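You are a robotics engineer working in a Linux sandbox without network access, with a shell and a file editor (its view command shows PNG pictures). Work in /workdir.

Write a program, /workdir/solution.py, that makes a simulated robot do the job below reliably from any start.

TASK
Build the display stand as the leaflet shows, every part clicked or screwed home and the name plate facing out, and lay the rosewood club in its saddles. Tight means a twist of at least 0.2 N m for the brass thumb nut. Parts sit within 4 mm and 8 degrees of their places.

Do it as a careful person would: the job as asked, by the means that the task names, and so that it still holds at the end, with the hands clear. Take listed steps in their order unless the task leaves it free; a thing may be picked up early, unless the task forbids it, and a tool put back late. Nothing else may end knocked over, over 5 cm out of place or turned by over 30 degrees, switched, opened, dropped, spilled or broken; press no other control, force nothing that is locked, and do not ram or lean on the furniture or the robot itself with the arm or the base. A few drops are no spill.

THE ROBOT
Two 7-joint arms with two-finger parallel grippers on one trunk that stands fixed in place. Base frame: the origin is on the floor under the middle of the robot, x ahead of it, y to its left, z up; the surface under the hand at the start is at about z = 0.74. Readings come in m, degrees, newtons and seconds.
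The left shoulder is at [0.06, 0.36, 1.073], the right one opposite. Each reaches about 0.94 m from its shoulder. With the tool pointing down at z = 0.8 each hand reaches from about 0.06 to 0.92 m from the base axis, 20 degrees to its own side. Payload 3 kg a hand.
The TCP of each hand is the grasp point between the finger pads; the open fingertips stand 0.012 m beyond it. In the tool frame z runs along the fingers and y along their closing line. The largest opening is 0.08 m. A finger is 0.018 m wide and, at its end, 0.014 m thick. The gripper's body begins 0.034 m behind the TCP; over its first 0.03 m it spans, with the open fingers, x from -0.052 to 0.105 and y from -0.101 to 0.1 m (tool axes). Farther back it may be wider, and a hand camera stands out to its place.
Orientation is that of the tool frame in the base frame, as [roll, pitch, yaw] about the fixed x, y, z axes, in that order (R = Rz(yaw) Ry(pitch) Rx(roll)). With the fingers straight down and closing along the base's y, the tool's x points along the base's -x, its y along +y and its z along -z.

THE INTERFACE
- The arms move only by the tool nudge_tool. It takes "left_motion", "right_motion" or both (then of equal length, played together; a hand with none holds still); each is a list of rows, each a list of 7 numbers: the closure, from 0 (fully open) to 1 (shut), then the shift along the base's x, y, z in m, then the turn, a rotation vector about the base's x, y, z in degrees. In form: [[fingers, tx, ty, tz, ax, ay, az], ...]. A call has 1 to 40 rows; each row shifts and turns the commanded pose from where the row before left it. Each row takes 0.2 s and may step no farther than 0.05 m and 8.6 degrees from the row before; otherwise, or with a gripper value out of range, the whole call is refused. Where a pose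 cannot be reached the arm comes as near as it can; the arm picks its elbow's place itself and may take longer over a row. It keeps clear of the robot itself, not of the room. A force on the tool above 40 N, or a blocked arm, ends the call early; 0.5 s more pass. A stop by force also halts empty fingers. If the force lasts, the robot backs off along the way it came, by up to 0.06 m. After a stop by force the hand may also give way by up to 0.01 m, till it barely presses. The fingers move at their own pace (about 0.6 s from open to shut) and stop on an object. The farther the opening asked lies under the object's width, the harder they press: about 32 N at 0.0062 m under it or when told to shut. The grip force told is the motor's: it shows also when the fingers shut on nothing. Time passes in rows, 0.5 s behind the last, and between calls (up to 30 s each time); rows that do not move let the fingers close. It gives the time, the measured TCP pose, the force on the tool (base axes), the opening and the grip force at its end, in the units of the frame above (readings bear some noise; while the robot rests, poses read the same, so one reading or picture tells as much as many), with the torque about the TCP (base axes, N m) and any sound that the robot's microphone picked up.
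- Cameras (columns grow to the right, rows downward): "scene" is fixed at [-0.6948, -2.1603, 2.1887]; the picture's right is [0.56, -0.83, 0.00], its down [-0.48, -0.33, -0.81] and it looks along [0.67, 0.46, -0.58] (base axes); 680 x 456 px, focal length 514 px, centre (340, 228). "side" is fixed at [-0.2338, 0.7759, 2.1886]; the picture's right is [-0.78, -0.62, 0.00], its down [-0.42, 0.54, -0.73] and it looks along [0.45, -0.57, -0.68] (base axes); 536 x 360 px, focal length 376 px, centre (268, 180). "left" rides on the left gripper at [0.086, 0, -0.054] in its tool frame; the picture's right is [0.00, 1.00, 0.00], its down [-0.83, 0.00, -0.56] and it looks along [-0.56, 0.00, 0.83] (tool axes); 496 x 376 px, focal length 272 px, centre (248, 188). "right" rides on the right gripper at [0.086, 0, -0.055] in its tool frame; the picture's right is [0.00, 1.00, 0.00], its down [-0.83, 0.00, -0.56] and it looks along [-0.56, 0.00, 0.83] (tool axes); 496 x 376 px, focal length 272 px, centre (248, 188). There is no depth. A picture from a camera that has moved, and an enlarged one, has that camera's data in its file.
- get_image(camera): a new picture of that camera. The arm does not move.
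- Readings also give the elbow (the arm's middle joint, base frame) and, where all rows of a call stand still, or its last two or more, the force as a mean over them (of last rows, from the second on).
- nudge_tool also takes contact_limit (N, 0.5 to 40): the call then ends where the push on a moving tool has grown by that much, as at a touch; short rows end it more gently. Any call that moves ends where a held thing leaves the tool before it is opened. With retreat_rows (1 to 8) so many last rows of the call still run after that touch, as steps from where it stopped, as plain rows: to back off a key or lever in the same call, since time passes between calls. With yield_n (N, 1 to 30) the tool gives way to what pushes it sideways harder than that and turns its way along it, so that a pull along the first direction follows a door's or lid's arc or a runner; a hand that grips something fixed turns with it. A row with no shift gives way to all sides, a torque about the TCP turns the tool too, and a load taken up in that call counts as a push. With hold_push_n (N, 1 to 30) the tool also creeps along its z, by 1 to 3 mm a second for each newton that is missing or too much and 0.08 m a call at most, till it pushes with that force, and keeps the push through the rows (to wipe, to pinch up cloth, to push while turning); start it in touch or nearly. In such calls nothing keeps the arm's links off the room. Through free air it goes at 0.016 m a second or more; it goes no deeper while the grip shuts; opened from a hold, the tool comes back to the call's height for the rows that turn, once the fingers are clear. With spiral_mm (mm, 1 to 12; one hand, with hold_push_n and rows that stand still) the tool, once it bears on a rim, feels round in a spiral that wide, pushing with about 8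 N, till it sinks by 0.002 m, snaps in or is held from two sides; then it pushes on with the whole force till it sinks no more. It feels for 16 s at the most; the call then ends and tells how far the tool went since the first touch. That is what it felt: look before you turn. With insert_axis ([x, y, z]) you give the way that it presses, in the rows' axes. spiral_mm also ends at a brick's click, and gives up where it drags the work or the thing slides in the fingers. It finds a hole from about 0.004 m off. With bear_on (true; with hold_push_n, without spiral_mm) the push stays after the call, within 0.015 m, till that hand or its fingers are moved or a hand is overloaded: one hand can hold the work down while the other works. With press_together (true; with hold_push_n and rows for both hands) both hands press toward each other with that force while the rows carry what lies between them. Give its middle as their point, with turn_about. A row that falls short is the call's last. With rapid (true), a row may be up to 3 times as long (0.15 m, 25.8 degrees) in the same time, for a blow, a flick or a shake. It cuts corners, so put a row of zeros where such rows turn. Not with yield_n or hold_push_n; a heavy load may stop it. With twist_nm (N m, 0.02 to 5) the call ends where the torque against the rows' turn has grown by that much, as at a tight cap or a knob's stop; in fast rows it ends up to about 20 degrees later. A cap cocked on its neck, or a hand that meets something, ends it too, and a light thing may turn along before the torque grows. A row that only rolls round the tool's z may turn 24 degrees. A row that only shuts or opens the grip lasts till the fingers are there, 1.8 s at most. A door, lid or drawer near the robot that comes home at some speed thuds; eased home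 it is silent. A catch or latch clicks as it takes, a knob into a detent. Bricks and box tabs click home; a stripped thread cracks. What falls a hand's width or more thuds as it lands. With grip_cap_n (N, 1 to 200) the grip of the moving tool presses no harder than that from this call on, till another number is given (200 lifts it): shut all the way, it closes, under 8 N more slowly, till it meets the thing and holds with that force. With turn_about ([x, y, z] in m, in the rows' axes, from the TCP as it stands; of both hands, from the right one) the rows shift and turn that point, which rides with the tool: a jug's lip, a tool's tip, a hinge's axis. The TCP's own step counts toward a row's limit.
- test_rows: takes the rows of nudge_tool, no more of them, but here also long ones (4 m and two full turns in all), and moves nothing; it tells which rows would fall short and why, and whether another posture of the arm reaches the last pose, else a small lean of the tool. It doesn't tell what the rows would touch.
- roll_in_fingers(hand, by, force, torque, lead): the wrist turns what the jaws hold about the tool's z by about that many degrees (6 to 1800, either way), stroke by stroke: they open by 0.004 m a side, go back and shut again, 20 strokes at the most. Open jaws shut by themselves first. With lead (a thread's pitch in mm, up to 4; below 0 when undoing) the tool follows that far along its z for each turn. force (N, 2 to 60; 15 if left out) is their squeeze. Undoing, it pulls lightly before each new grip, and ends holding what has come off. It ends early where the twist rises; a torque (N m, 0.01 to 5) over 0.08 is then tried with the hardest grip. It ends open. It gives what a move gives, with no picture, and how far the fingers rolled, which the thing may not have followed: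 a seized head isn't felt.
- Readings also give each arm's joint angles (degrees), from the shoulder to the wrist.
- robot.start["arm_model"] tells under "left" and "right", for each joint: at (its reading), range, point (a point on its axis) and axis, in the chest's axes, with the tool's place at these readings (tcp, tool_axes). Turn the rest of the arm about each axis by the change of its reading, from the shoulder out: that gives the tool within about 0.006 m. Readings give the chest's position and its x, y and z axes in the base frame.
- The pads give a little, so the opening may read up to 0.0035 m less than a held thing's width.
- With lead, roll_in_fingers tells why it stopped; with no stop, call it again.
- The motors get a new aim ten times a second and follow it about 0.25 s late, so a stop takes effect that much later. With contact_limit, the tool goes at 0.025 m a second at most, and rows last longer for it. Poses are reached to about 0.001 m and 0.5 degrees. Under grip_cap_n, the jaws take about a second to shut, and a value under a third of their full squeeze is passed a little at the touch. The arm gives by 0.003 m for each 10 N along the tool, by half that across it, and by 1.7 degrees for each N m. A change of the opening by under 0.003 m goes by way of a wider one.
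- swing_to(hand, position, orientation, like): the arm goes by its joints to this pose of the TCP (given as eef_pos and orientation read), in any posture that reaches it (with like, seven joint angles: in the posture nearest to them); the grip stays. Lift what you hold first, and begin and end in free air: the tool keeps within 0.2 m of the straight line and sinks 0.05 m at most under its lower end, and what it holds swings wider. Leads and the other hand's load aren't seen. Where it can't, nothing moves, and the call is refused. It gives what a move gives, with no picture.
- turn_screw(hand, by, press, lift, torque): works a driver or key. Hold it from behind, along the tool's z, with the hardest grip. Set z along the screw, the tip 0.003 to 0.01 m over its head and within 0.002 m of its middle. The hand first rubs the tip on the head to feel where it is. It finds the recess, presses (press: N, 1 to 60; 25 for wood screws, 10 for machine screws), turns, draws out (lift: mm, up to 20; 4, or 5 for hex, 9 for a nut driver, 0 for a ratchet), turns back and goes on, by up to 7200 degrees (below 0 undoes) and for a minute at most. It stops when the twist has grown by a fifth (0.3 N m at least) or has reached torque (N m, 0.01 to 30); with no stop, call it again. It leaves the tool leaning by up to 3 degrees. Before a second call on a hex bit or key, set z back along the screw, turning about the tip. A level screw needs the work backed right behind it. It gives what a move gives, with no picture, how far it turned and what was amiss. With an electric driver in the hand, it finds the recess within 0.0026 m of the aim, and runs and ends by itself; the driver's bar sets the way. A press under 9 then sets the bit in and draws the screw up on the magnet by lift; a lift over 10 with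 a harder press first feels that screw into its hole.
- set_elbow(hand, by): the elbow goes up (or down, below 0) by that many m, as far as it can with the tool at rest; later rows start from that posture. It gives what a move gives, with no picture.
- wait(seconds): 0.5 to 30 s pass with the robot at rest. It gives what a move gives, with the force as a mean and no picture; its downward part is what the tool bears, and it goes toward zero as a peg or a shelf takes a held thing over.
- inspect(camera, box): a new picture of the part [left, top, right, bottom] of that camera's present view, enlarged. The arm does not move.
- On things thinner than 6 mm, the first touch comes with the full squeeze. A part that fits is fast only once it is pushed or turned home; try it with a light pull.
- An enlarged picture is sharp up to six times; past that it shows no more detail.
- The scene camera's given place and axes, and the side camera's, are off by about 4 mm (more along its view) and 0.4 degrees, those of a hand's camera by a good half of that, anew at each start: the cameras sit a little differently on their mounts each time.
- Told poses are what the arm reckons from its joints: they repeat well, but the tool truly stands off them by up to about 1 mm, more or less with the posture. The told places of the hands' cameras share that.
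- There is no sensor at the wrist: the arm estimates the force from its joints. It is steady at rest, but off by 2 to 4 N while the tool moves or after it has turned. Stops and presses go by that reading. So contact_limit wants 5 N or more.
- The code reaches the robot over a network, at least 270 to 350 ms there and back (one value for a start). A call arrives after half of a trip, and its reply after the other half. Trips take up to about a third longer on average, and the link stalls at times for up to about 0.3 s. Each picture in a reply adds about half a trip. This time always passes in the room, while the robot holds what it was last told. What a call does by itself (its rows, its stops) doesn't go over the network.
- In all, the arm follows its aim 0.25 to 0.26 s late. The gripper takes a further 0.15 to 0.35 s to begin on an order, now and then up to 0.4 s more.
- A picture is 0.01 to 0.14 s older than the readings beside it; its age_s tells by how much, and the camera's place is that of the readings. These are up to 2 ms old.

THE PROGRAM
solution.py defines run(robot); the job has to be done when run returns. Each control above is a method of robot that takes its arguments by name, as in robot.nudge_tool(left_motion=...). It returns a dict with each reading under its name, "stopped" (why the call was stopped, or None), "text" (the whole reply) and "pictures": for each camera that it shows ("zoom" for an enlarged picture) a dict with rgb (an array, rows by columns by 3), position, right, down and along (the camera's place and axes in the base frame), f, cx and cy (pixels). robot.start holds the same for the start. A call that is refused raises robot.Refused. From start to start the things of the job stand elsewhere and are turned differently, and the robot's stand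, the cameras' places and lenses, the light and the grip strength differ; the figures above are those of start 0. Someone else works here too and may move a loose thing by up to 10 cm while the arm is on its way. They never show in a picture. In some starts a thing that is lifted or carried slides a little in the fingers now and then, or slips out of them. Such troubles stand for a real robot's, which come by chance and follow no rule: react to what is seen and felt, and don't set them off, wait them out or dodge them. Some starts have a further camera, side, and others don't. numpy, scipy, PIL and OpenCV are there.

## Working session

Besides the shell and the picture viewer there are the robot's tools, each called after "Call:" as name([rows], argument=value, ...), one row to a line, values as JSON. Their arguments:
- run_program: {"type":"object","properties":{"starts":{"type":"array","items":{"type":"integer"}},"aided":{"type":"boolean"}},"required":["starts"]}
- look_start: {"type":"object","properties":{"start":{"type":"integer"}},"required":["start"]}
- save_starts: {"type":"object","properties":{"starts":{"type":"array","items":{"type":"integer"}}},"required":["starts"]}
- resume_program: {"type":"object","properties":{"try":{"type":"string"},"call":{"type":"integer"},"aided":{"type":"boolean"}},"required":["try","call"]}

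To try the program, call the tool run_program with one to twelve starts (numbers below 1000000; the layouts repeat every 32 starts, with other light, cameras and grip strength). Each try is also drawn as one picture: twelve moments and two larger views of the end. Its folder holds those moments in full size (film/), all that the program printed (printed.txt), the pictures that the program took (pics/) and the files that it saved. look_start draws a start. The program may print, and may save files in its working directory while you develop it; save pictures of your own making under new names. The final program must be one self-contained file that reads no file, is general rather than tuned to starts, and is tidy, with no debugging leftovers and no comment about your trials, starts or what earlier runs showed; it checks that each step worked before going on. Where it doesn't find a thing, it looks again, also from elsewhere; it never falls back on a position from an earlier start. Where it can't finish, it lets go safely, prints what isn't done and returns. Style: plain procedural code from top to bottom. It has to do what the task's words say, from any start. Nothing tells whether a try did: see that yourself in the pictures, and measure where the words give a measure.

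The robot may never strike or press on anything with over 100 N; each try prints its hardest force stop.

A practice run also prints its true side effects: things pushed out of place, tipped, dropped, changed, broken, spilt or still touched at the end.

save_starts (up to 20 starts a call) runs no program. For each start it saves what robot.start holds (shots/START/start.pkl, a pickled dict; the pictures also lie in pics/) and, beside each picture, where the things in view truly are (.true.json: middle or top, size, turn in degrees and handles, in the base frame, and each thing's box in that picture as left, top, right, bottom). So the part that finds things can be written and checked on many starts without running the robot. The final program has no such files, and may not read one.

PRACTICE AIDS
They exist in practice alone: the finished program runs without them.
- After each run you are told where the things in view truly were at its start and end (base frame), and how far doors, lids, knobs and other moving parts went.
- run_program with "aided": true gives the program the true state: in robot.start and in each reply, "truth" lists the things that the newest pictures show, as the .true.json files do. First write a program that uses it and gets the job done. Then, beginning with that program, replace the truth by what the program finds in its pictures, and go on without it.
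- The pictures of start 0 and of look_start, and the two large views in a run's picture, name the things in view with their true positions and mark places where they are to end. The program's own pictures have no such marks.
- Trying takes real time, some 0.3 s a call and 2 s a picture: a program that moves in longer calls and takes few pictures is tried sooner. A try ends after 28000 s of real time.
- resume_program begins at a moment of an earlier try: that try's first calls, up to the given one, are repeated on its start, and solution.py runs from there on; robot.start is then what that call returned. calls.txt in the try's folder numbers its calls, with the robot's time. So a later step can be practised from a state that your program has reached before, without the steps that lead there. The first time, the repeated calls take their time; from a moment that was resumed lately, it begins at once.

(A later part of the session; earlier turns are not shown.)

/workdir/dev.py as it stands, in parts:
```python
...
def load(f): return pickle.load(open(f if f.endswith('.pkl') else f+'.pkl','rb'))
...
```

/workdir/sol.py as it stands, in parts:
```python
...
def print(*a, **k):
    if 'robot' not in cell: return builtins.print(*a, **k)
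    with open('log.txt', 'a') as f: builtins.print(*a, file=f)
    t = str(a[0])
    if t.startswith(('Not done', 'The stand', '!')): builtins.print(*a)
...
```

View /workdir/runs/030_start96/film.png

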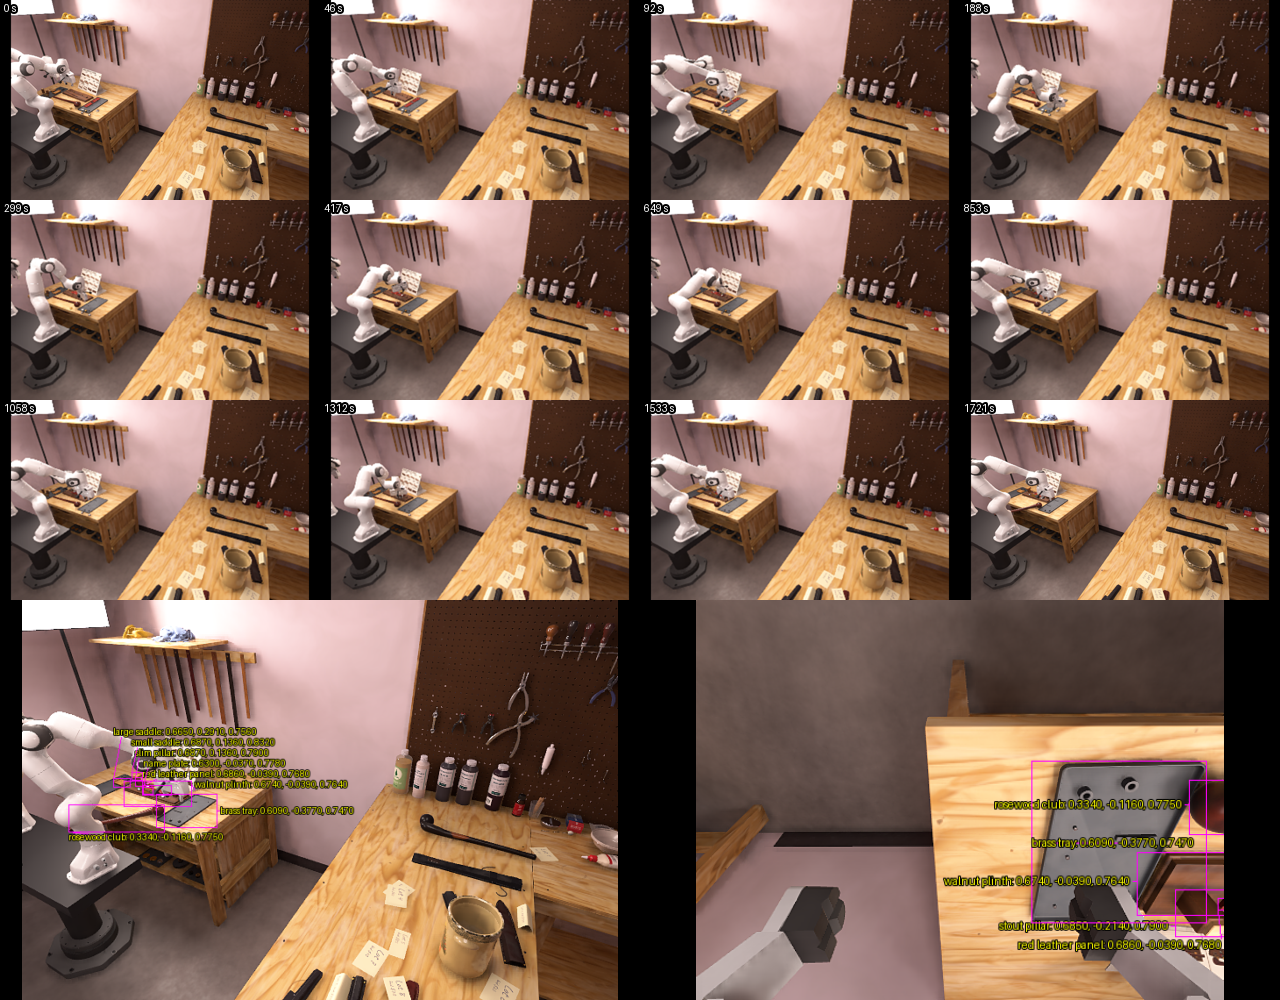

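```bash
cd /workdir && ls runs/030_start96/film; python - <<'EOF'
import cv2,glob,numpy as np,pickle
f=sorted(glob.glob('/workdir/runs/030_start96/film/*'))
ims=[cv2.imread(x) for x in f[-4:]]
print([i.shape for i in ims], f[-4:])
ims=[cv2.resize(i[60:360,0:300],None,fx=2,fy=2,interpolation=cv2.INTER_CUBIC) for i in ims]
cv2.imwrite('m.png',np.vstack([np.hstack(ims[:2]),np.hstack(ims[2:])]))
for n in (543,564,581,604,666,687,697):
    s=pickle.load(open(f'/workdir/runs/030_start96/s{n}.pkl','rb')); r=s['reading']
    print(n,[(r[h+'_joint angles'],r[h+'_elbow'],r[h+'_eef_pos']) for h in ('left','right')])
EOF
```

```text
00_0s.png
01_46s.png
02_92s.png
03_188s.png
04_299s.png
05_417s.png
06_649s.png
07_853s.png
08_1058s.png
09_1312s.png
10_1533s.png
11_1721s.png
[(400, 640, 3), (400, 640, 3), (400, 640, 3), (400, 640, 3)] ['/workdir/runs/030_start96/film/08_1058s.png', '/workdir/runs/030_start96/film/09_1312s.png', '/workdir/runs/030_start96/film/10_1533s.png', '/workdir/runs/030_start96/film/11_1721s.png']
543 [([-60.1, -26.8, 21.4, 152.3, 11.5, 53.3, -47.8], [0.0489, 0.281, 1.3901], [0.3603, 0.6002, 1.0196]), ([27.8, 58.3, 14.6, 70.1, -15.3, 52.8, -86.3], [0.3251, -0.196, 1.1709], [0.6566, 0.1033, 0.8002])]
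564 [([-4.4, 42.8, 24.6, 94.8, -23.1, 47.3, 26.1], [0.3311, 0.347, 1.254], [0.7142, 0.1641, 0.8435]), ([-22.8, -25.8, -15.7, 152.0, -8.7, 53.3, -31.8], [-0.0101, -0.355, 1.392], [0.3606, -0.6005, 1.0205])]
581 [([4.2, 49.9, 52.6, 106.3, -51.7, 51.4, -97.6], [0.328, 0.2749, 1.238], [0.4496, -0.1319, 0.8309]), ([-22.8, -25.8, -15.7, 152.0, -8.7, 53.3, -31.8], [-0.0101, -0.355, 1.392], [0.3609, -0.6006, 1.0204])]
604 [([-48.0, -25.4, 9.4, 152.4, 4.8, 52.8, -42.6], [0.028, 0.305, 1.393], [0.3598, 0.5999, 1.0201]), ([24.3, 36.0, -9.5, 102.4, 8.7, 42.9, 14.1], [0.2951, -0.2689, 1.2809], [0.6906, -0.1837, 0.8443])]
666 [([-47.3, -25.5, 8.7, 152.6, 4.8, 52.6, -42.3], [0.027, 0.306, 1.3931], [0.3598, 0.5994, 1.0198]), ([-32.9, 43.6, 27.6, 72.4, -20.5, 73.7, -4.7], [0.3079, -0.4748, 1.2521], [0.7598, -0.5406, 0.9702])]
687 [([6.7, 36.1, 14.6, 100.2, -12.1, 45.3, 26.6], [0.307, 0.31, 1.2811], [0.6859, 0.1357, 0.8608]), ([-57.5, -26.3, 19.0, 152.2, 10.3, 53.2, -46.7], [0.0449, -0.2859, 1.391], [0.3612, -0.5998, 1.0196])]
697 [([19.3, 14.8, -5.8, 132.6, -25.8, 30.8, 95.7], [0.2139, 0.3151, 1.358], [0.5829, 0.2511, 0.8766]), ([-57.5, -26.3, 18.9, 152.2, 10.3, 53.2, -46.6], [0.045, -0.2871, 1.3907], [0.3612, -0.5999, 1.0196])]
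```

View /workdir/m.png

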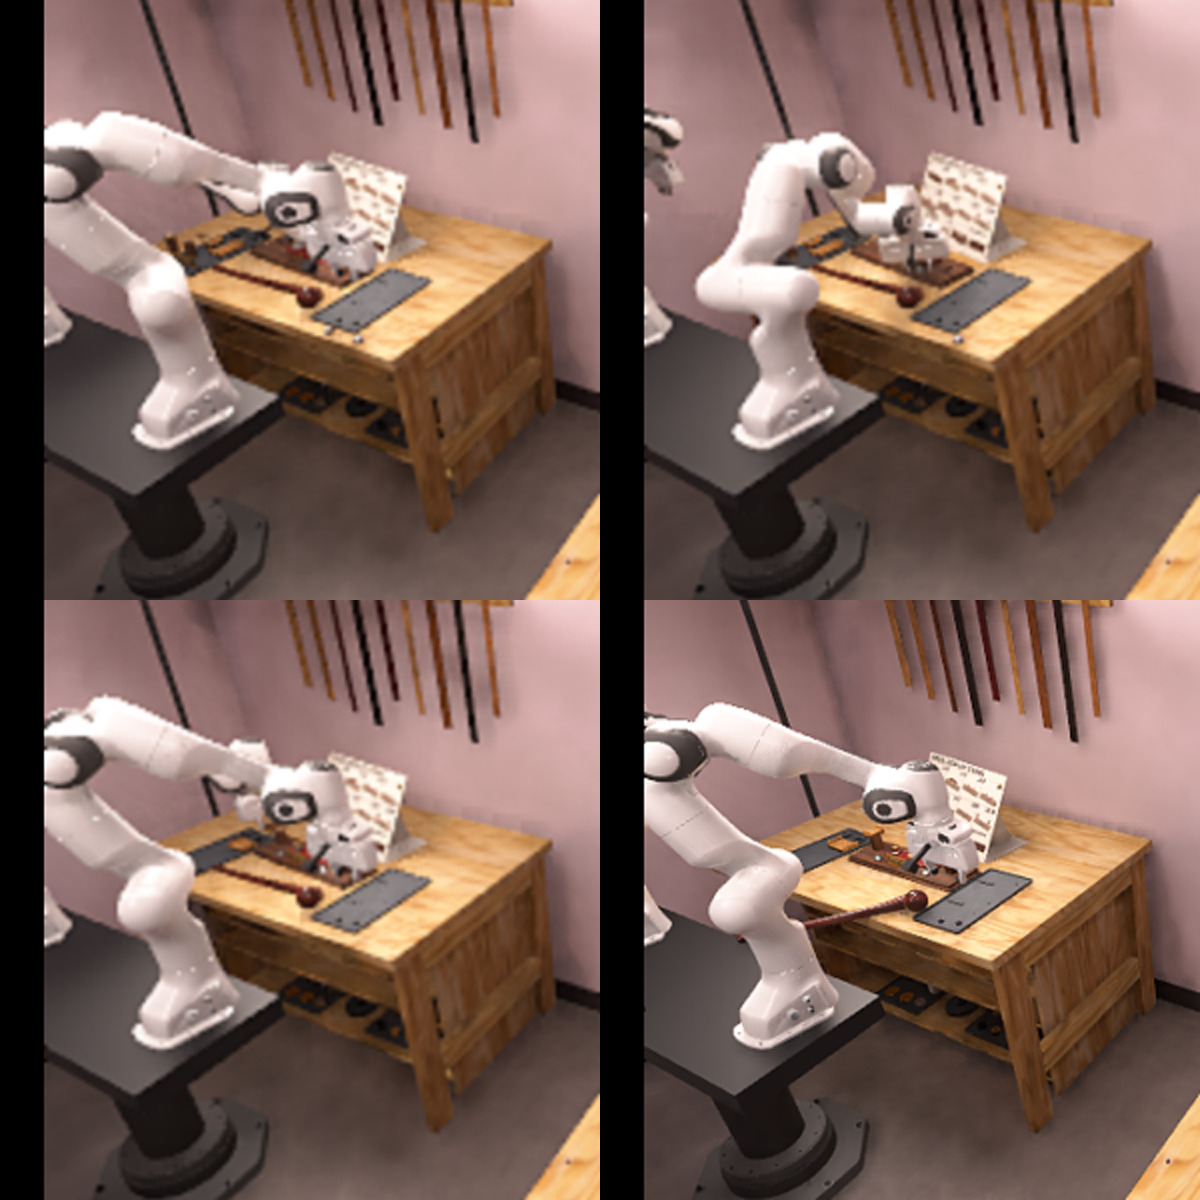

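```bash
cd /workdir && python - <<'EOF'
import cv2,glob,numpy as np,pickle
np.set_printoptions(suppress=True,precision=3,linewidth=200)
ims=[]
for n in (119,120,121,122,123,148):
    p=pickle.load(open(f'/workdir/runs/030_start96/v{n}.pkl','rb')); print(n,p['hand'],p['tool'][:3].ravel(),p['gap'],p['f'])
    ims.append(cv2.resize(p['rgb'][:,:,::-1],(496,376)))
    if n in (121,122): print([(t['name'],t['centre'],t.get('yaw'),t.get('tilt')) for t in p['truth'] if 'saddle' in t['name'] or 'tray' in t['name']])
cv2.imwrite('m.png',np.vstack([np.hstack(ims[:3]),np.hstack(ims[3:])]))
EOF
```

```text
119 right [-0.998  0.07  -0.01   0.691  0.07   0.998  0.004 -0.184  0.01   0.003 -1.     0.844] 0.0409 271.5
120 left [-0.005  1.     0.002  0.633  1.     0.005  0.     0.402  0.     0.002 -1.     0.856] 0.0668 841.7
121 left [ 0.003  1.     0.002  0.632  1.    -0.003 -0.     0.402  0.     0.002 -1.     0.787] 0.0668 493.2
[('small saddle', [0.633, 0.402, 0.756], -90.0, 0), ('large saddle', [0.623, 0.32, 0.756], -90.0, 0), ('pillar tray', [0.608, 0.352, 0.748], -90.0, 0)]
122 left [ 0.007  1.    -0.002  0.448  1.    -0.007 -0.009 -0.134 -0.009 -0.002 -1.     0.791] 0.057 343.5
[('small saddle', [0.448, -0.131, 0.771], -90.0, 8), ('large saddle', [0.665, 0.291, 0.756], 177.0, 0), ('brass tray', [0.609, -0.376, 0.747], -89.0, 0)]
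123 left [-0.987 -0.023  0.156  0.448 -0.021  1.     0.015 -0.019 -0.156  0.012 -0.988  0.784] 0.057 387.0
148 left [-1.     0.002  0.003  0.622  0.002  1.    -0.     0.319 -0.003  0.    -1.     0.875] 0.0648 543.0
```

View /workdir/m.png

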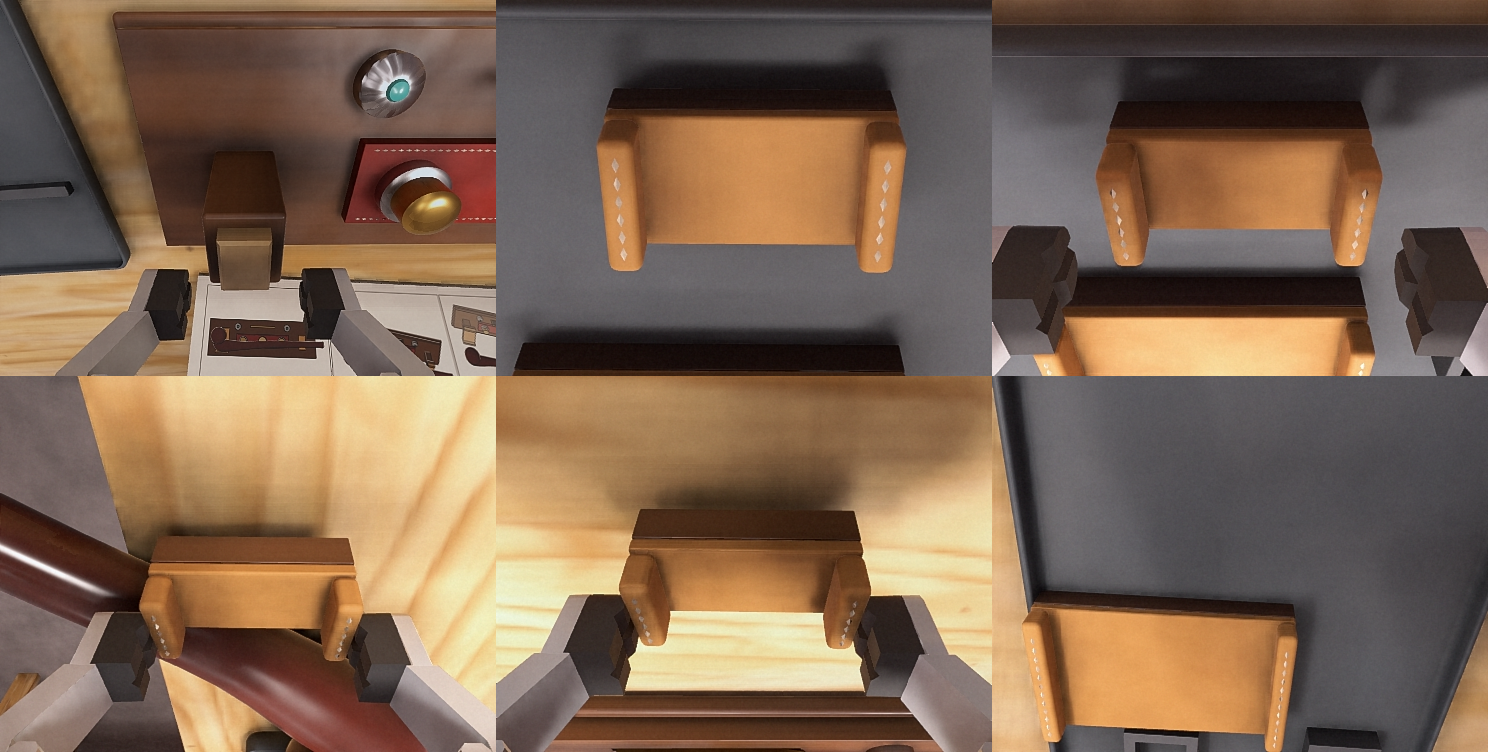

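```bash
cd /workdir && grep -n "saddle\|STEP\|pillar tray" runs/030_start77/log.txt | cut -c1-170 | tail -22; awk '/STEP plate/{f=1} /STEP concho \(110/{f=0} f' runs/030_start77/log.txt | cut -c1-200; awk '/STEP nut \(-85/{f=1} /STEP token/{f=0} f' runs/030_start77/log.txt | grep "plan\|#" | cut -c1-130; python - <<'EOF'
import cv2,glob,numpy as np,pickle
ims=[]
for n in (86,87,88,89,90,101):
    p=pickle.load(open(f'/workdir/runs/030_start77/v{n:03d}.pkl','rb'))
    ims.append(cv2.resize(p['rgb'][:,:,::-1],(496,376)))
cv2.imwrite('m.png',np.vstack([np.hstack(ims[:3]),np.hstack(ims[3:])]))
EOF
```

```text
20:STEP panel (0, 12, 0) 97.4 15:55:28
42:STEP washer (85, 12, 8) 224.6 15:58:19
66:STEP washer (-85, 12, 8) 321.2 16:00:33
90:STEP nut (85, 12, 17) 405.6 16:02:18
143:    again pillar tray [ 0.2919 -0.3313 -1.8212] (0.66, 0.7)
166:STEP nut (-85, 12, 17) 1043.7 16:19:10
298:STEP token (0, 12, 0) 2054.4 16:36:13
324:STEP plate (0, -44, -12) 2153.8 16:37:55
344:STEP concho (110, -42, -10) 2210.7 16:38:56
361:STEP concho (-110, -42, -10) 2252.4 16:39:42
378:STEP slim pillar (-175, 12, -11.5) 2296.1 16:40:27
394:STEP stout pillar (175, 12, -11.5) 2330.5 16:41:08
418:STEP small saddle (-175, 12, 55) 2423.7 16:42:37
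421:      look small saddle v203 share 0.80 rating 0.80 moved [-0.6  1.2 -0.3] [ 0.  -0.   0.1]
422:      look small saddle v204 share 0.90 rating 0.90 moved [ 0.4 -0.3 -0.1] [-0.  -0.  -0.1]
426:        truth large saddle [0.79, 0.461, 0.756] yaw -92.0 tilt 0
427:      held small saddle v205 share 0.27 rating 0.27 moved [-4.   0.4 -1.1] [-0.6  0.5  0.3]
430:      held small saddle v206 share 0.12 rating 0.12 moved [-0.1  1.5  0.1] [ 0.  -0.1 -0. ]
434:      held small saddle v207 share 0.12 rating 0.12 moved [-2.1 -0.1 -0.3] [ 0.  -0.3 -0. ]
438:      held small saddle v208 share 0.14 rating 0.14 moved [-0.3 -0.4  0.3] [ 0.2 -0.7 -0.1]
441:Not done: small saddle, large saddle, club
442:! JUDGE ['small saddle off [-318.6 -206.9  -76.2] tilt 90 spin 3.0', 'large saddle off [-489.6  -43.   -75.2] tilt 0 spin 2.0', 'club off [  37.9 -148.5  -91.1] tilt 
STEP plate (0, -44, -12) 2153.8 16:37:55
   snapshot 831 
      recognise plate v168 share 0.67 rating 126.47 moved [ 0.6 -0.6  0.2] [ 1.3 -0.2 -0. ]
! examine plate [0.6446 0.502 ] (array([0.644 , 0.5015, 0.7443]), 1)
   snapshot 837 
  plan left seat 0.12 [0.644  0.5015 0.7443] [-90.   0.   1.] [0.755  0.1479 0.7516] [-94.   0.  -0.] 0
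      look plate v169 share 0.76 rating 0.76 moved [-0.6 -0.1 -0. ] [0.  0.  0.1]
      look plate v170 share 0.82 rating 0.82 moved [-0.3  0.1 -0.3] [-0.2  0.1  0.2]
    carry 36 heights [70, 69, 66, 66, 79, 79, 80, 79, 79]
      held plate v171 share 0.95 rating 0.95 moved [ 1.3 -0.  -0. ] [-0.4 -0.4  0.1]
      stand plinth v171 share 0.74 rating 0.74 moved [-0.6  0.2  0.5] [-0.2  0.2  0. ]
      held plate v173 share 0.95 rating 0.95 moved [ 0.3 -0.1  0.1] [-0.1 -0.3 -0.1]
      stand plinth v173 share 0.70 rating 0.70 moved [ 0.1 -0.3  0.1] [ 0. -0.  0.]
    #853 2205.5 38:47 nudge l contac=6 [757.7 184.1 786.3] F [0.  0.3 0.9] gap 5.7 | stopped in row 10 (left hand): TOUCH
    lowered [ 0.4 -0.4 -0.9]
    #854 2207.4 38:51 nudge l contac=14 [757.8 184.1 786.3] F [-0.3  0.   0.1] gap 5.7 | stopped in row 6 (left hand): TOUCH
    pressed [ 0.5 -0.4 -0.9]
        truth name plate [0.755, 0.149, 0.772] yaw -94.0 tilt 0
      stand plinth v174 share 0.72 rating 0.72 moved [-0.2  0.1  0. ] [ 0.  -0.  -0.1]
      seated plate v175 share 0.84 rating 0.84 moved [-0.8  0.4  0.2] [ 0.2  0.1 -0. ]
  plan right table 1.33 [ 0.6179 -0.1901  0.7441] [150.  20.  -0.] [0.597  0.194  0.7401] [90. 20.  0.] 0
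    #447 1075.2 19:36 nudge r contac=7 [ 618.3 -190.8  764.3] F [-0.8 -1.7  2.3] gap 36.3 | stopped in row 9 (right hand): TOUCH
  plan right table 1.17 [ 0.6181 -0.1902  0.7444] [-30. -20.  -0.] [0.618  0.033  0.7401] [ 75. -20.  -0.] 0
    #462 1120.8 20:13 nudge r contac=7 [ 617.7 -189.8  764.6] F [-0.5  1.   1.6] gap 35.7 | stopped in row 8 (right hand): TOUCH
  plan right table 1.66 [ 0.618  -0.1903  0.7443] [-30. -30.  -0.] [0.618  0.033  0.7401] [ 90. -30.   0.] 0
  plan left seat 1.84 [ 0.6182 -0.1903  0.7443] [60.  0.  0.] [0.8168 0.2286 0.7808] [-49.  -0.  -0.] 0
    #493 1205.5 21:19 nudge l contac=7 [ 617.9 -190.1  765. ] F [-0.7 -0.5  1. ] gap 36.1 | stopped in row 8 (left hand): TOUCH
  plan left seat 1.71 [ 0.6181 -0.1904  0.7444] [-225.   -1.    1.] [0.8168 0.2286 0.7808] [-49.  -0.  -0.] 0
    #511 1257.6 21:58 nudge l contac=7 [ 618.3 -189.9  765. ] F [-0.9  0.8  0.9] gap 36.1 | stopped in row 8 (left hand): TOUCH
  plan left seat 2.0 [ 0.618  -0.1901  0.7441] [-75.  -0.  -0.] [0.8168 0.2286 0.7808] [-49.  -0.  -0.] 0
    #529 1308.7 22:37 nudge l contac=7 [ 618.1 -191.1  765.1] F [-0.6  0.7 -0.1] gap 36.1 | stopped in row 7 (left hand): TOUCH
  plan left seat 1.86 [ 0.618  -0.1902  0.7442] [-45.   0.  -0.] [0.8168 0.2286 0.7808] [-49.  -0.  -0.] 0
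    #547 1359.8 23:19 nudge l contac=7 [ 617.7 -190.4  765. ] F [0.3 0.2 0.4] gap 35.9 | stopped in row 8 (left hand): TOUCH
  plan left seat 1.92 [ 0.618  -0.1902  0.7442] [-240.   -0.    0.] [0.8168 0.2286 0.7808] [-49.  -0.  -0.] 0
    #565 1411.7 24:00 nudge l contac=7 [ 617.9 -190.6  765.2] F [ 0.1 -0.3  0.6] gap 36.1 | stopped in row 8 (left hand): TOUCH
  plan left seat 1.89 [ 0.6183 -0.1902  0.7442] [-60.  -0.  -0.] [0.8168 0.2286 0.7808] [-49.  -0.  -0.] 0
    #583 1470.6 24:55 nudge l contac=7 [ 618.1 -190.6  765. ] F [0.2 0.1 0.2] gap 35.9 | stopped in row 7 (left hand): TOUCH
  plan right table 2.06 [ 0.6182 -0.1904  0.7443] [135.  10.   0.] [0.597  0.194  0.7401] [90. 10.  0.] 0
    #601 1530.7 25:52 nudge r contac=7 [ 618.1 -190.5  765.8] F [0.9 0.4 1.5] gap 35.9 | stopped in row 8 (right hand): TOUCH
  plan right table 2.31 [ 0.618  -0.19    0.7442] [90.  0. -0.] [0.618  0.033  0.7401] [75. -0.  0.] 0
    #616 1572.5 26:33 nudge r contac=7 [ 619.2 -190.4  765.2] F [-0.3  1.6  0.7] gap 35.9 | stopped in row 7 (right hand): TOUCH
  plan right table 2.24 [ 0.618  -0.1902  0.7442] [-45. -10.  -0.] [0.618  0.033  0.7401] [ 75. -10.   0.] 0
    #631 1618.1 27:20 nudge r contac=7 [ 618.1 -190.2  765.6] F [-0.5 -1.5  1.3] gap 35.7 | stopped in row 8 (right hand): TOUCH
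  plan right table 2.05 [ 0.6179 -0.1901  0.7444] [-15. -40.   0.] [0.597  0.082  0.7401] [120. -40.  -0.] 0
    #655 1684.4 28:16 nudge r contac=6 [596.2  83.  758.1] F [-0.3 -1.1  1.4] gap 26.5 | stopped in row 7 (right hand): TOUCH
  plan left seat 0.0 [0.5964 0.0827 0.7401] [-75.  -0.   0.] [0.8168 0.2286 0.7808] [-49.  -0.  -0.] 0
    #674 1724.1 28:50 nudge l contac=6 [817.5 228.5 804.6] F [ 0.6 -0.3  0. ] gap 26.0 | stopped in row 4 (left hand): TOUCH
```

View /workdir/m.png

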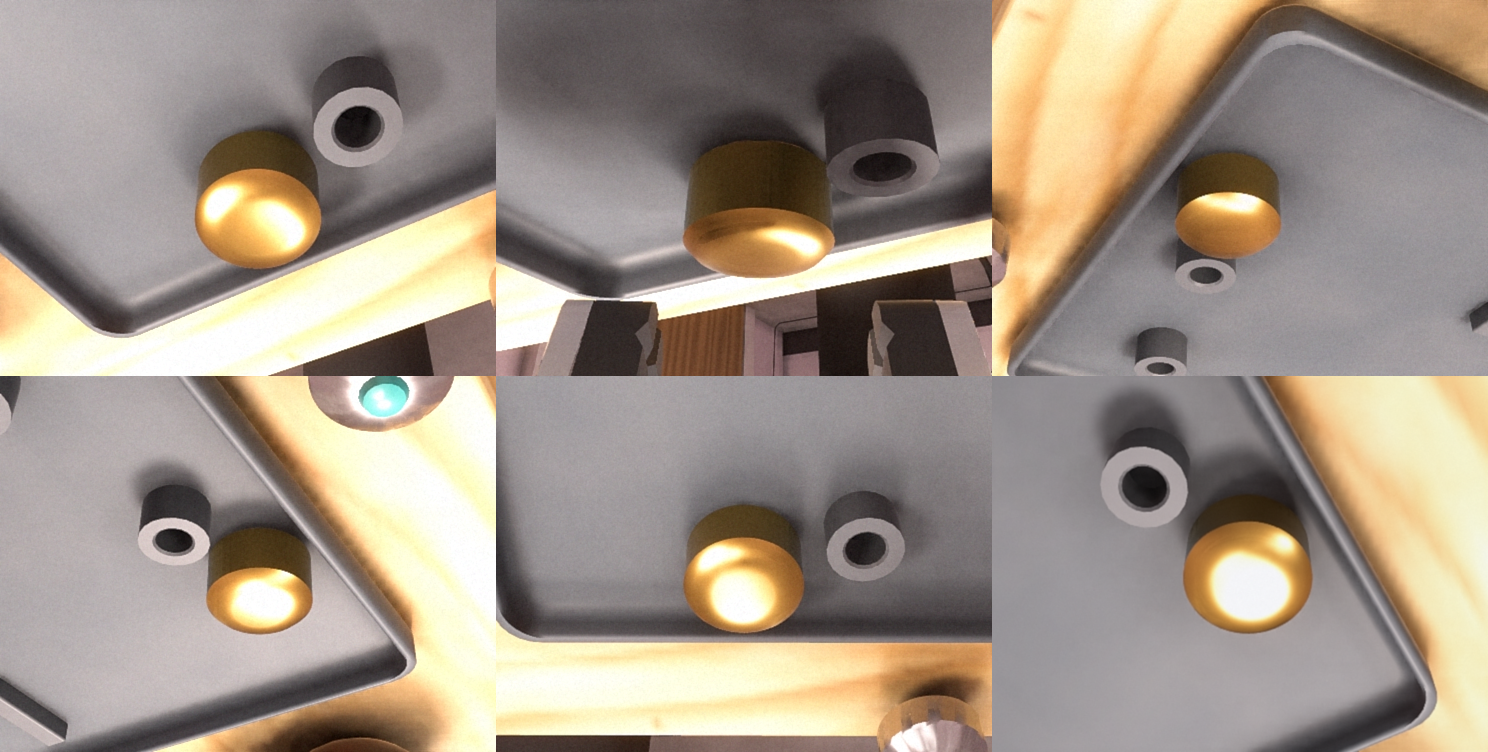

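```bash
cd /workdir && ls && wc -l src/*.py && cat build.py && cat ed.py && cat mkres.py
```

```text
ba.py
build.py
cal31_left.npy
cal31_right.npy
chk.py
clubfit.py
dev.py
dims.py
e1.py
e2.py
e3.py
ed.py
fing.py
fing2.py
fingfit.pkl
fingpts.pkl
geo.py
lib0.py
lint.py
m.png
m2.png
m3.png
map0.png
map1.png
maps.py
mkres.py
mon.txt
mont.py
o1.txt
o2.txt
pics
rows.pkl
rows32.pkl
rows33.pkl
rows38.pkl
rows43.pkl
runs
shots
sol.py
solution.py
src
src_v1
src_v2
src_v3
src_v4
start0
t.py
t10.py
t11.py
t12.py
t13.py
t14.py
t15.py
t16.py
t2.py
t3.py
t4.py
t5.py
t6.py
t7.py
t8.py
t9.py
t_mech.py
t_survey.py
tab.py
vis.py
x_hand.py
x_nut.py
x_nut2.py
x_pull.py
x_resume.py
x_watch.py
    67 src/a_frames.py
   315 src/b_shapes.py
   120 src/c_arms.py
   236 src/d_vision.py
   122 src/dev_tools.py
   277 src/e_finding.py
   322 src/f_planning.py
   184 src/g_looking.py
   369 src/h_steps.py
  2012 total
import sys,glob,re
# build.py final | build.py dev [extra files...]
mode=sys.argv[1]
files=sorted(glob.glob('/workdir/src/[a-z]_*.py'))
parts=[open(f).read().rstrip('\n') for f in files]
if mode!='final': parts+= [open('/workdir/src/dev_tools.py').read()]+[open(f).read() for f in sys.argv[2:]]
text='\n\n\n'.join(parts)+'\n'
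if mode=='final': text=''.join(l for l in text.splitlines(True) if not l.rstrip().endswith('# DEV'))
open('/workdir/solution.py' if mode!='lib' else '/workdir/sol.py','w').write(text)
def sub(f, a, b, n=1):
    f = f if '/' in f else __import__('glob').glob(f'/workdir/src/{f}_*.py')[0]
    s = open(f).read(); assert s.count(a) >= 1, (f, a); assert n == 0 or s.count(a) == 1, ('many', f, a)
    open(f, 'w').write(s.replace(a, b))
def replace_def(f, name, text):
    import re
    f = f if '/' in f else __import__('glob').glob(f'/workdir/src/{f}_*.py')[0]
    s = open(f).read()
    m = re.search(r'^def ' + name + r'\(.*?(?=^\S|\Z)', s[s.index('def ' + name + '('):] if False else s, re.S | re.M)
    start = m.start(); rest = s[start:]
    m2 = re.search(r'\n\n\n(?=\S)', rest); end = start + (m2.start() if m2 else len(rest))
    open(f, 'w').write(s[:start] + text.strip('\n') + (s[end:] if m2 else '\n'))
import sys,subprocess
# mkres.py RUN N [steps] [verbose] [extra code file]
run,n=sys.argv[1],int(sys.argv[2]); steps=int(sys.argv[3]) if len(sys.argv)>3 else 99; verb=int(sys.argv[4]) if len(sys.argv)>4 else 1
extra=open(sys.argv[5]).read() if len(sys.argv)>5 else ''
open('x_resume.py','w').write(f'''
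def prepare(): pass
{extra}
def run(robot):
    VERBOSE[0] = {verb}
    restore(robot, '{run}', {n})
    del STEPS[len(cell['done']) + {steps}:]
    prepare()
    build(); finish(); judge(robot)
''')
subprocess.run(['python','build.py','dev','x_resume.py'])
```

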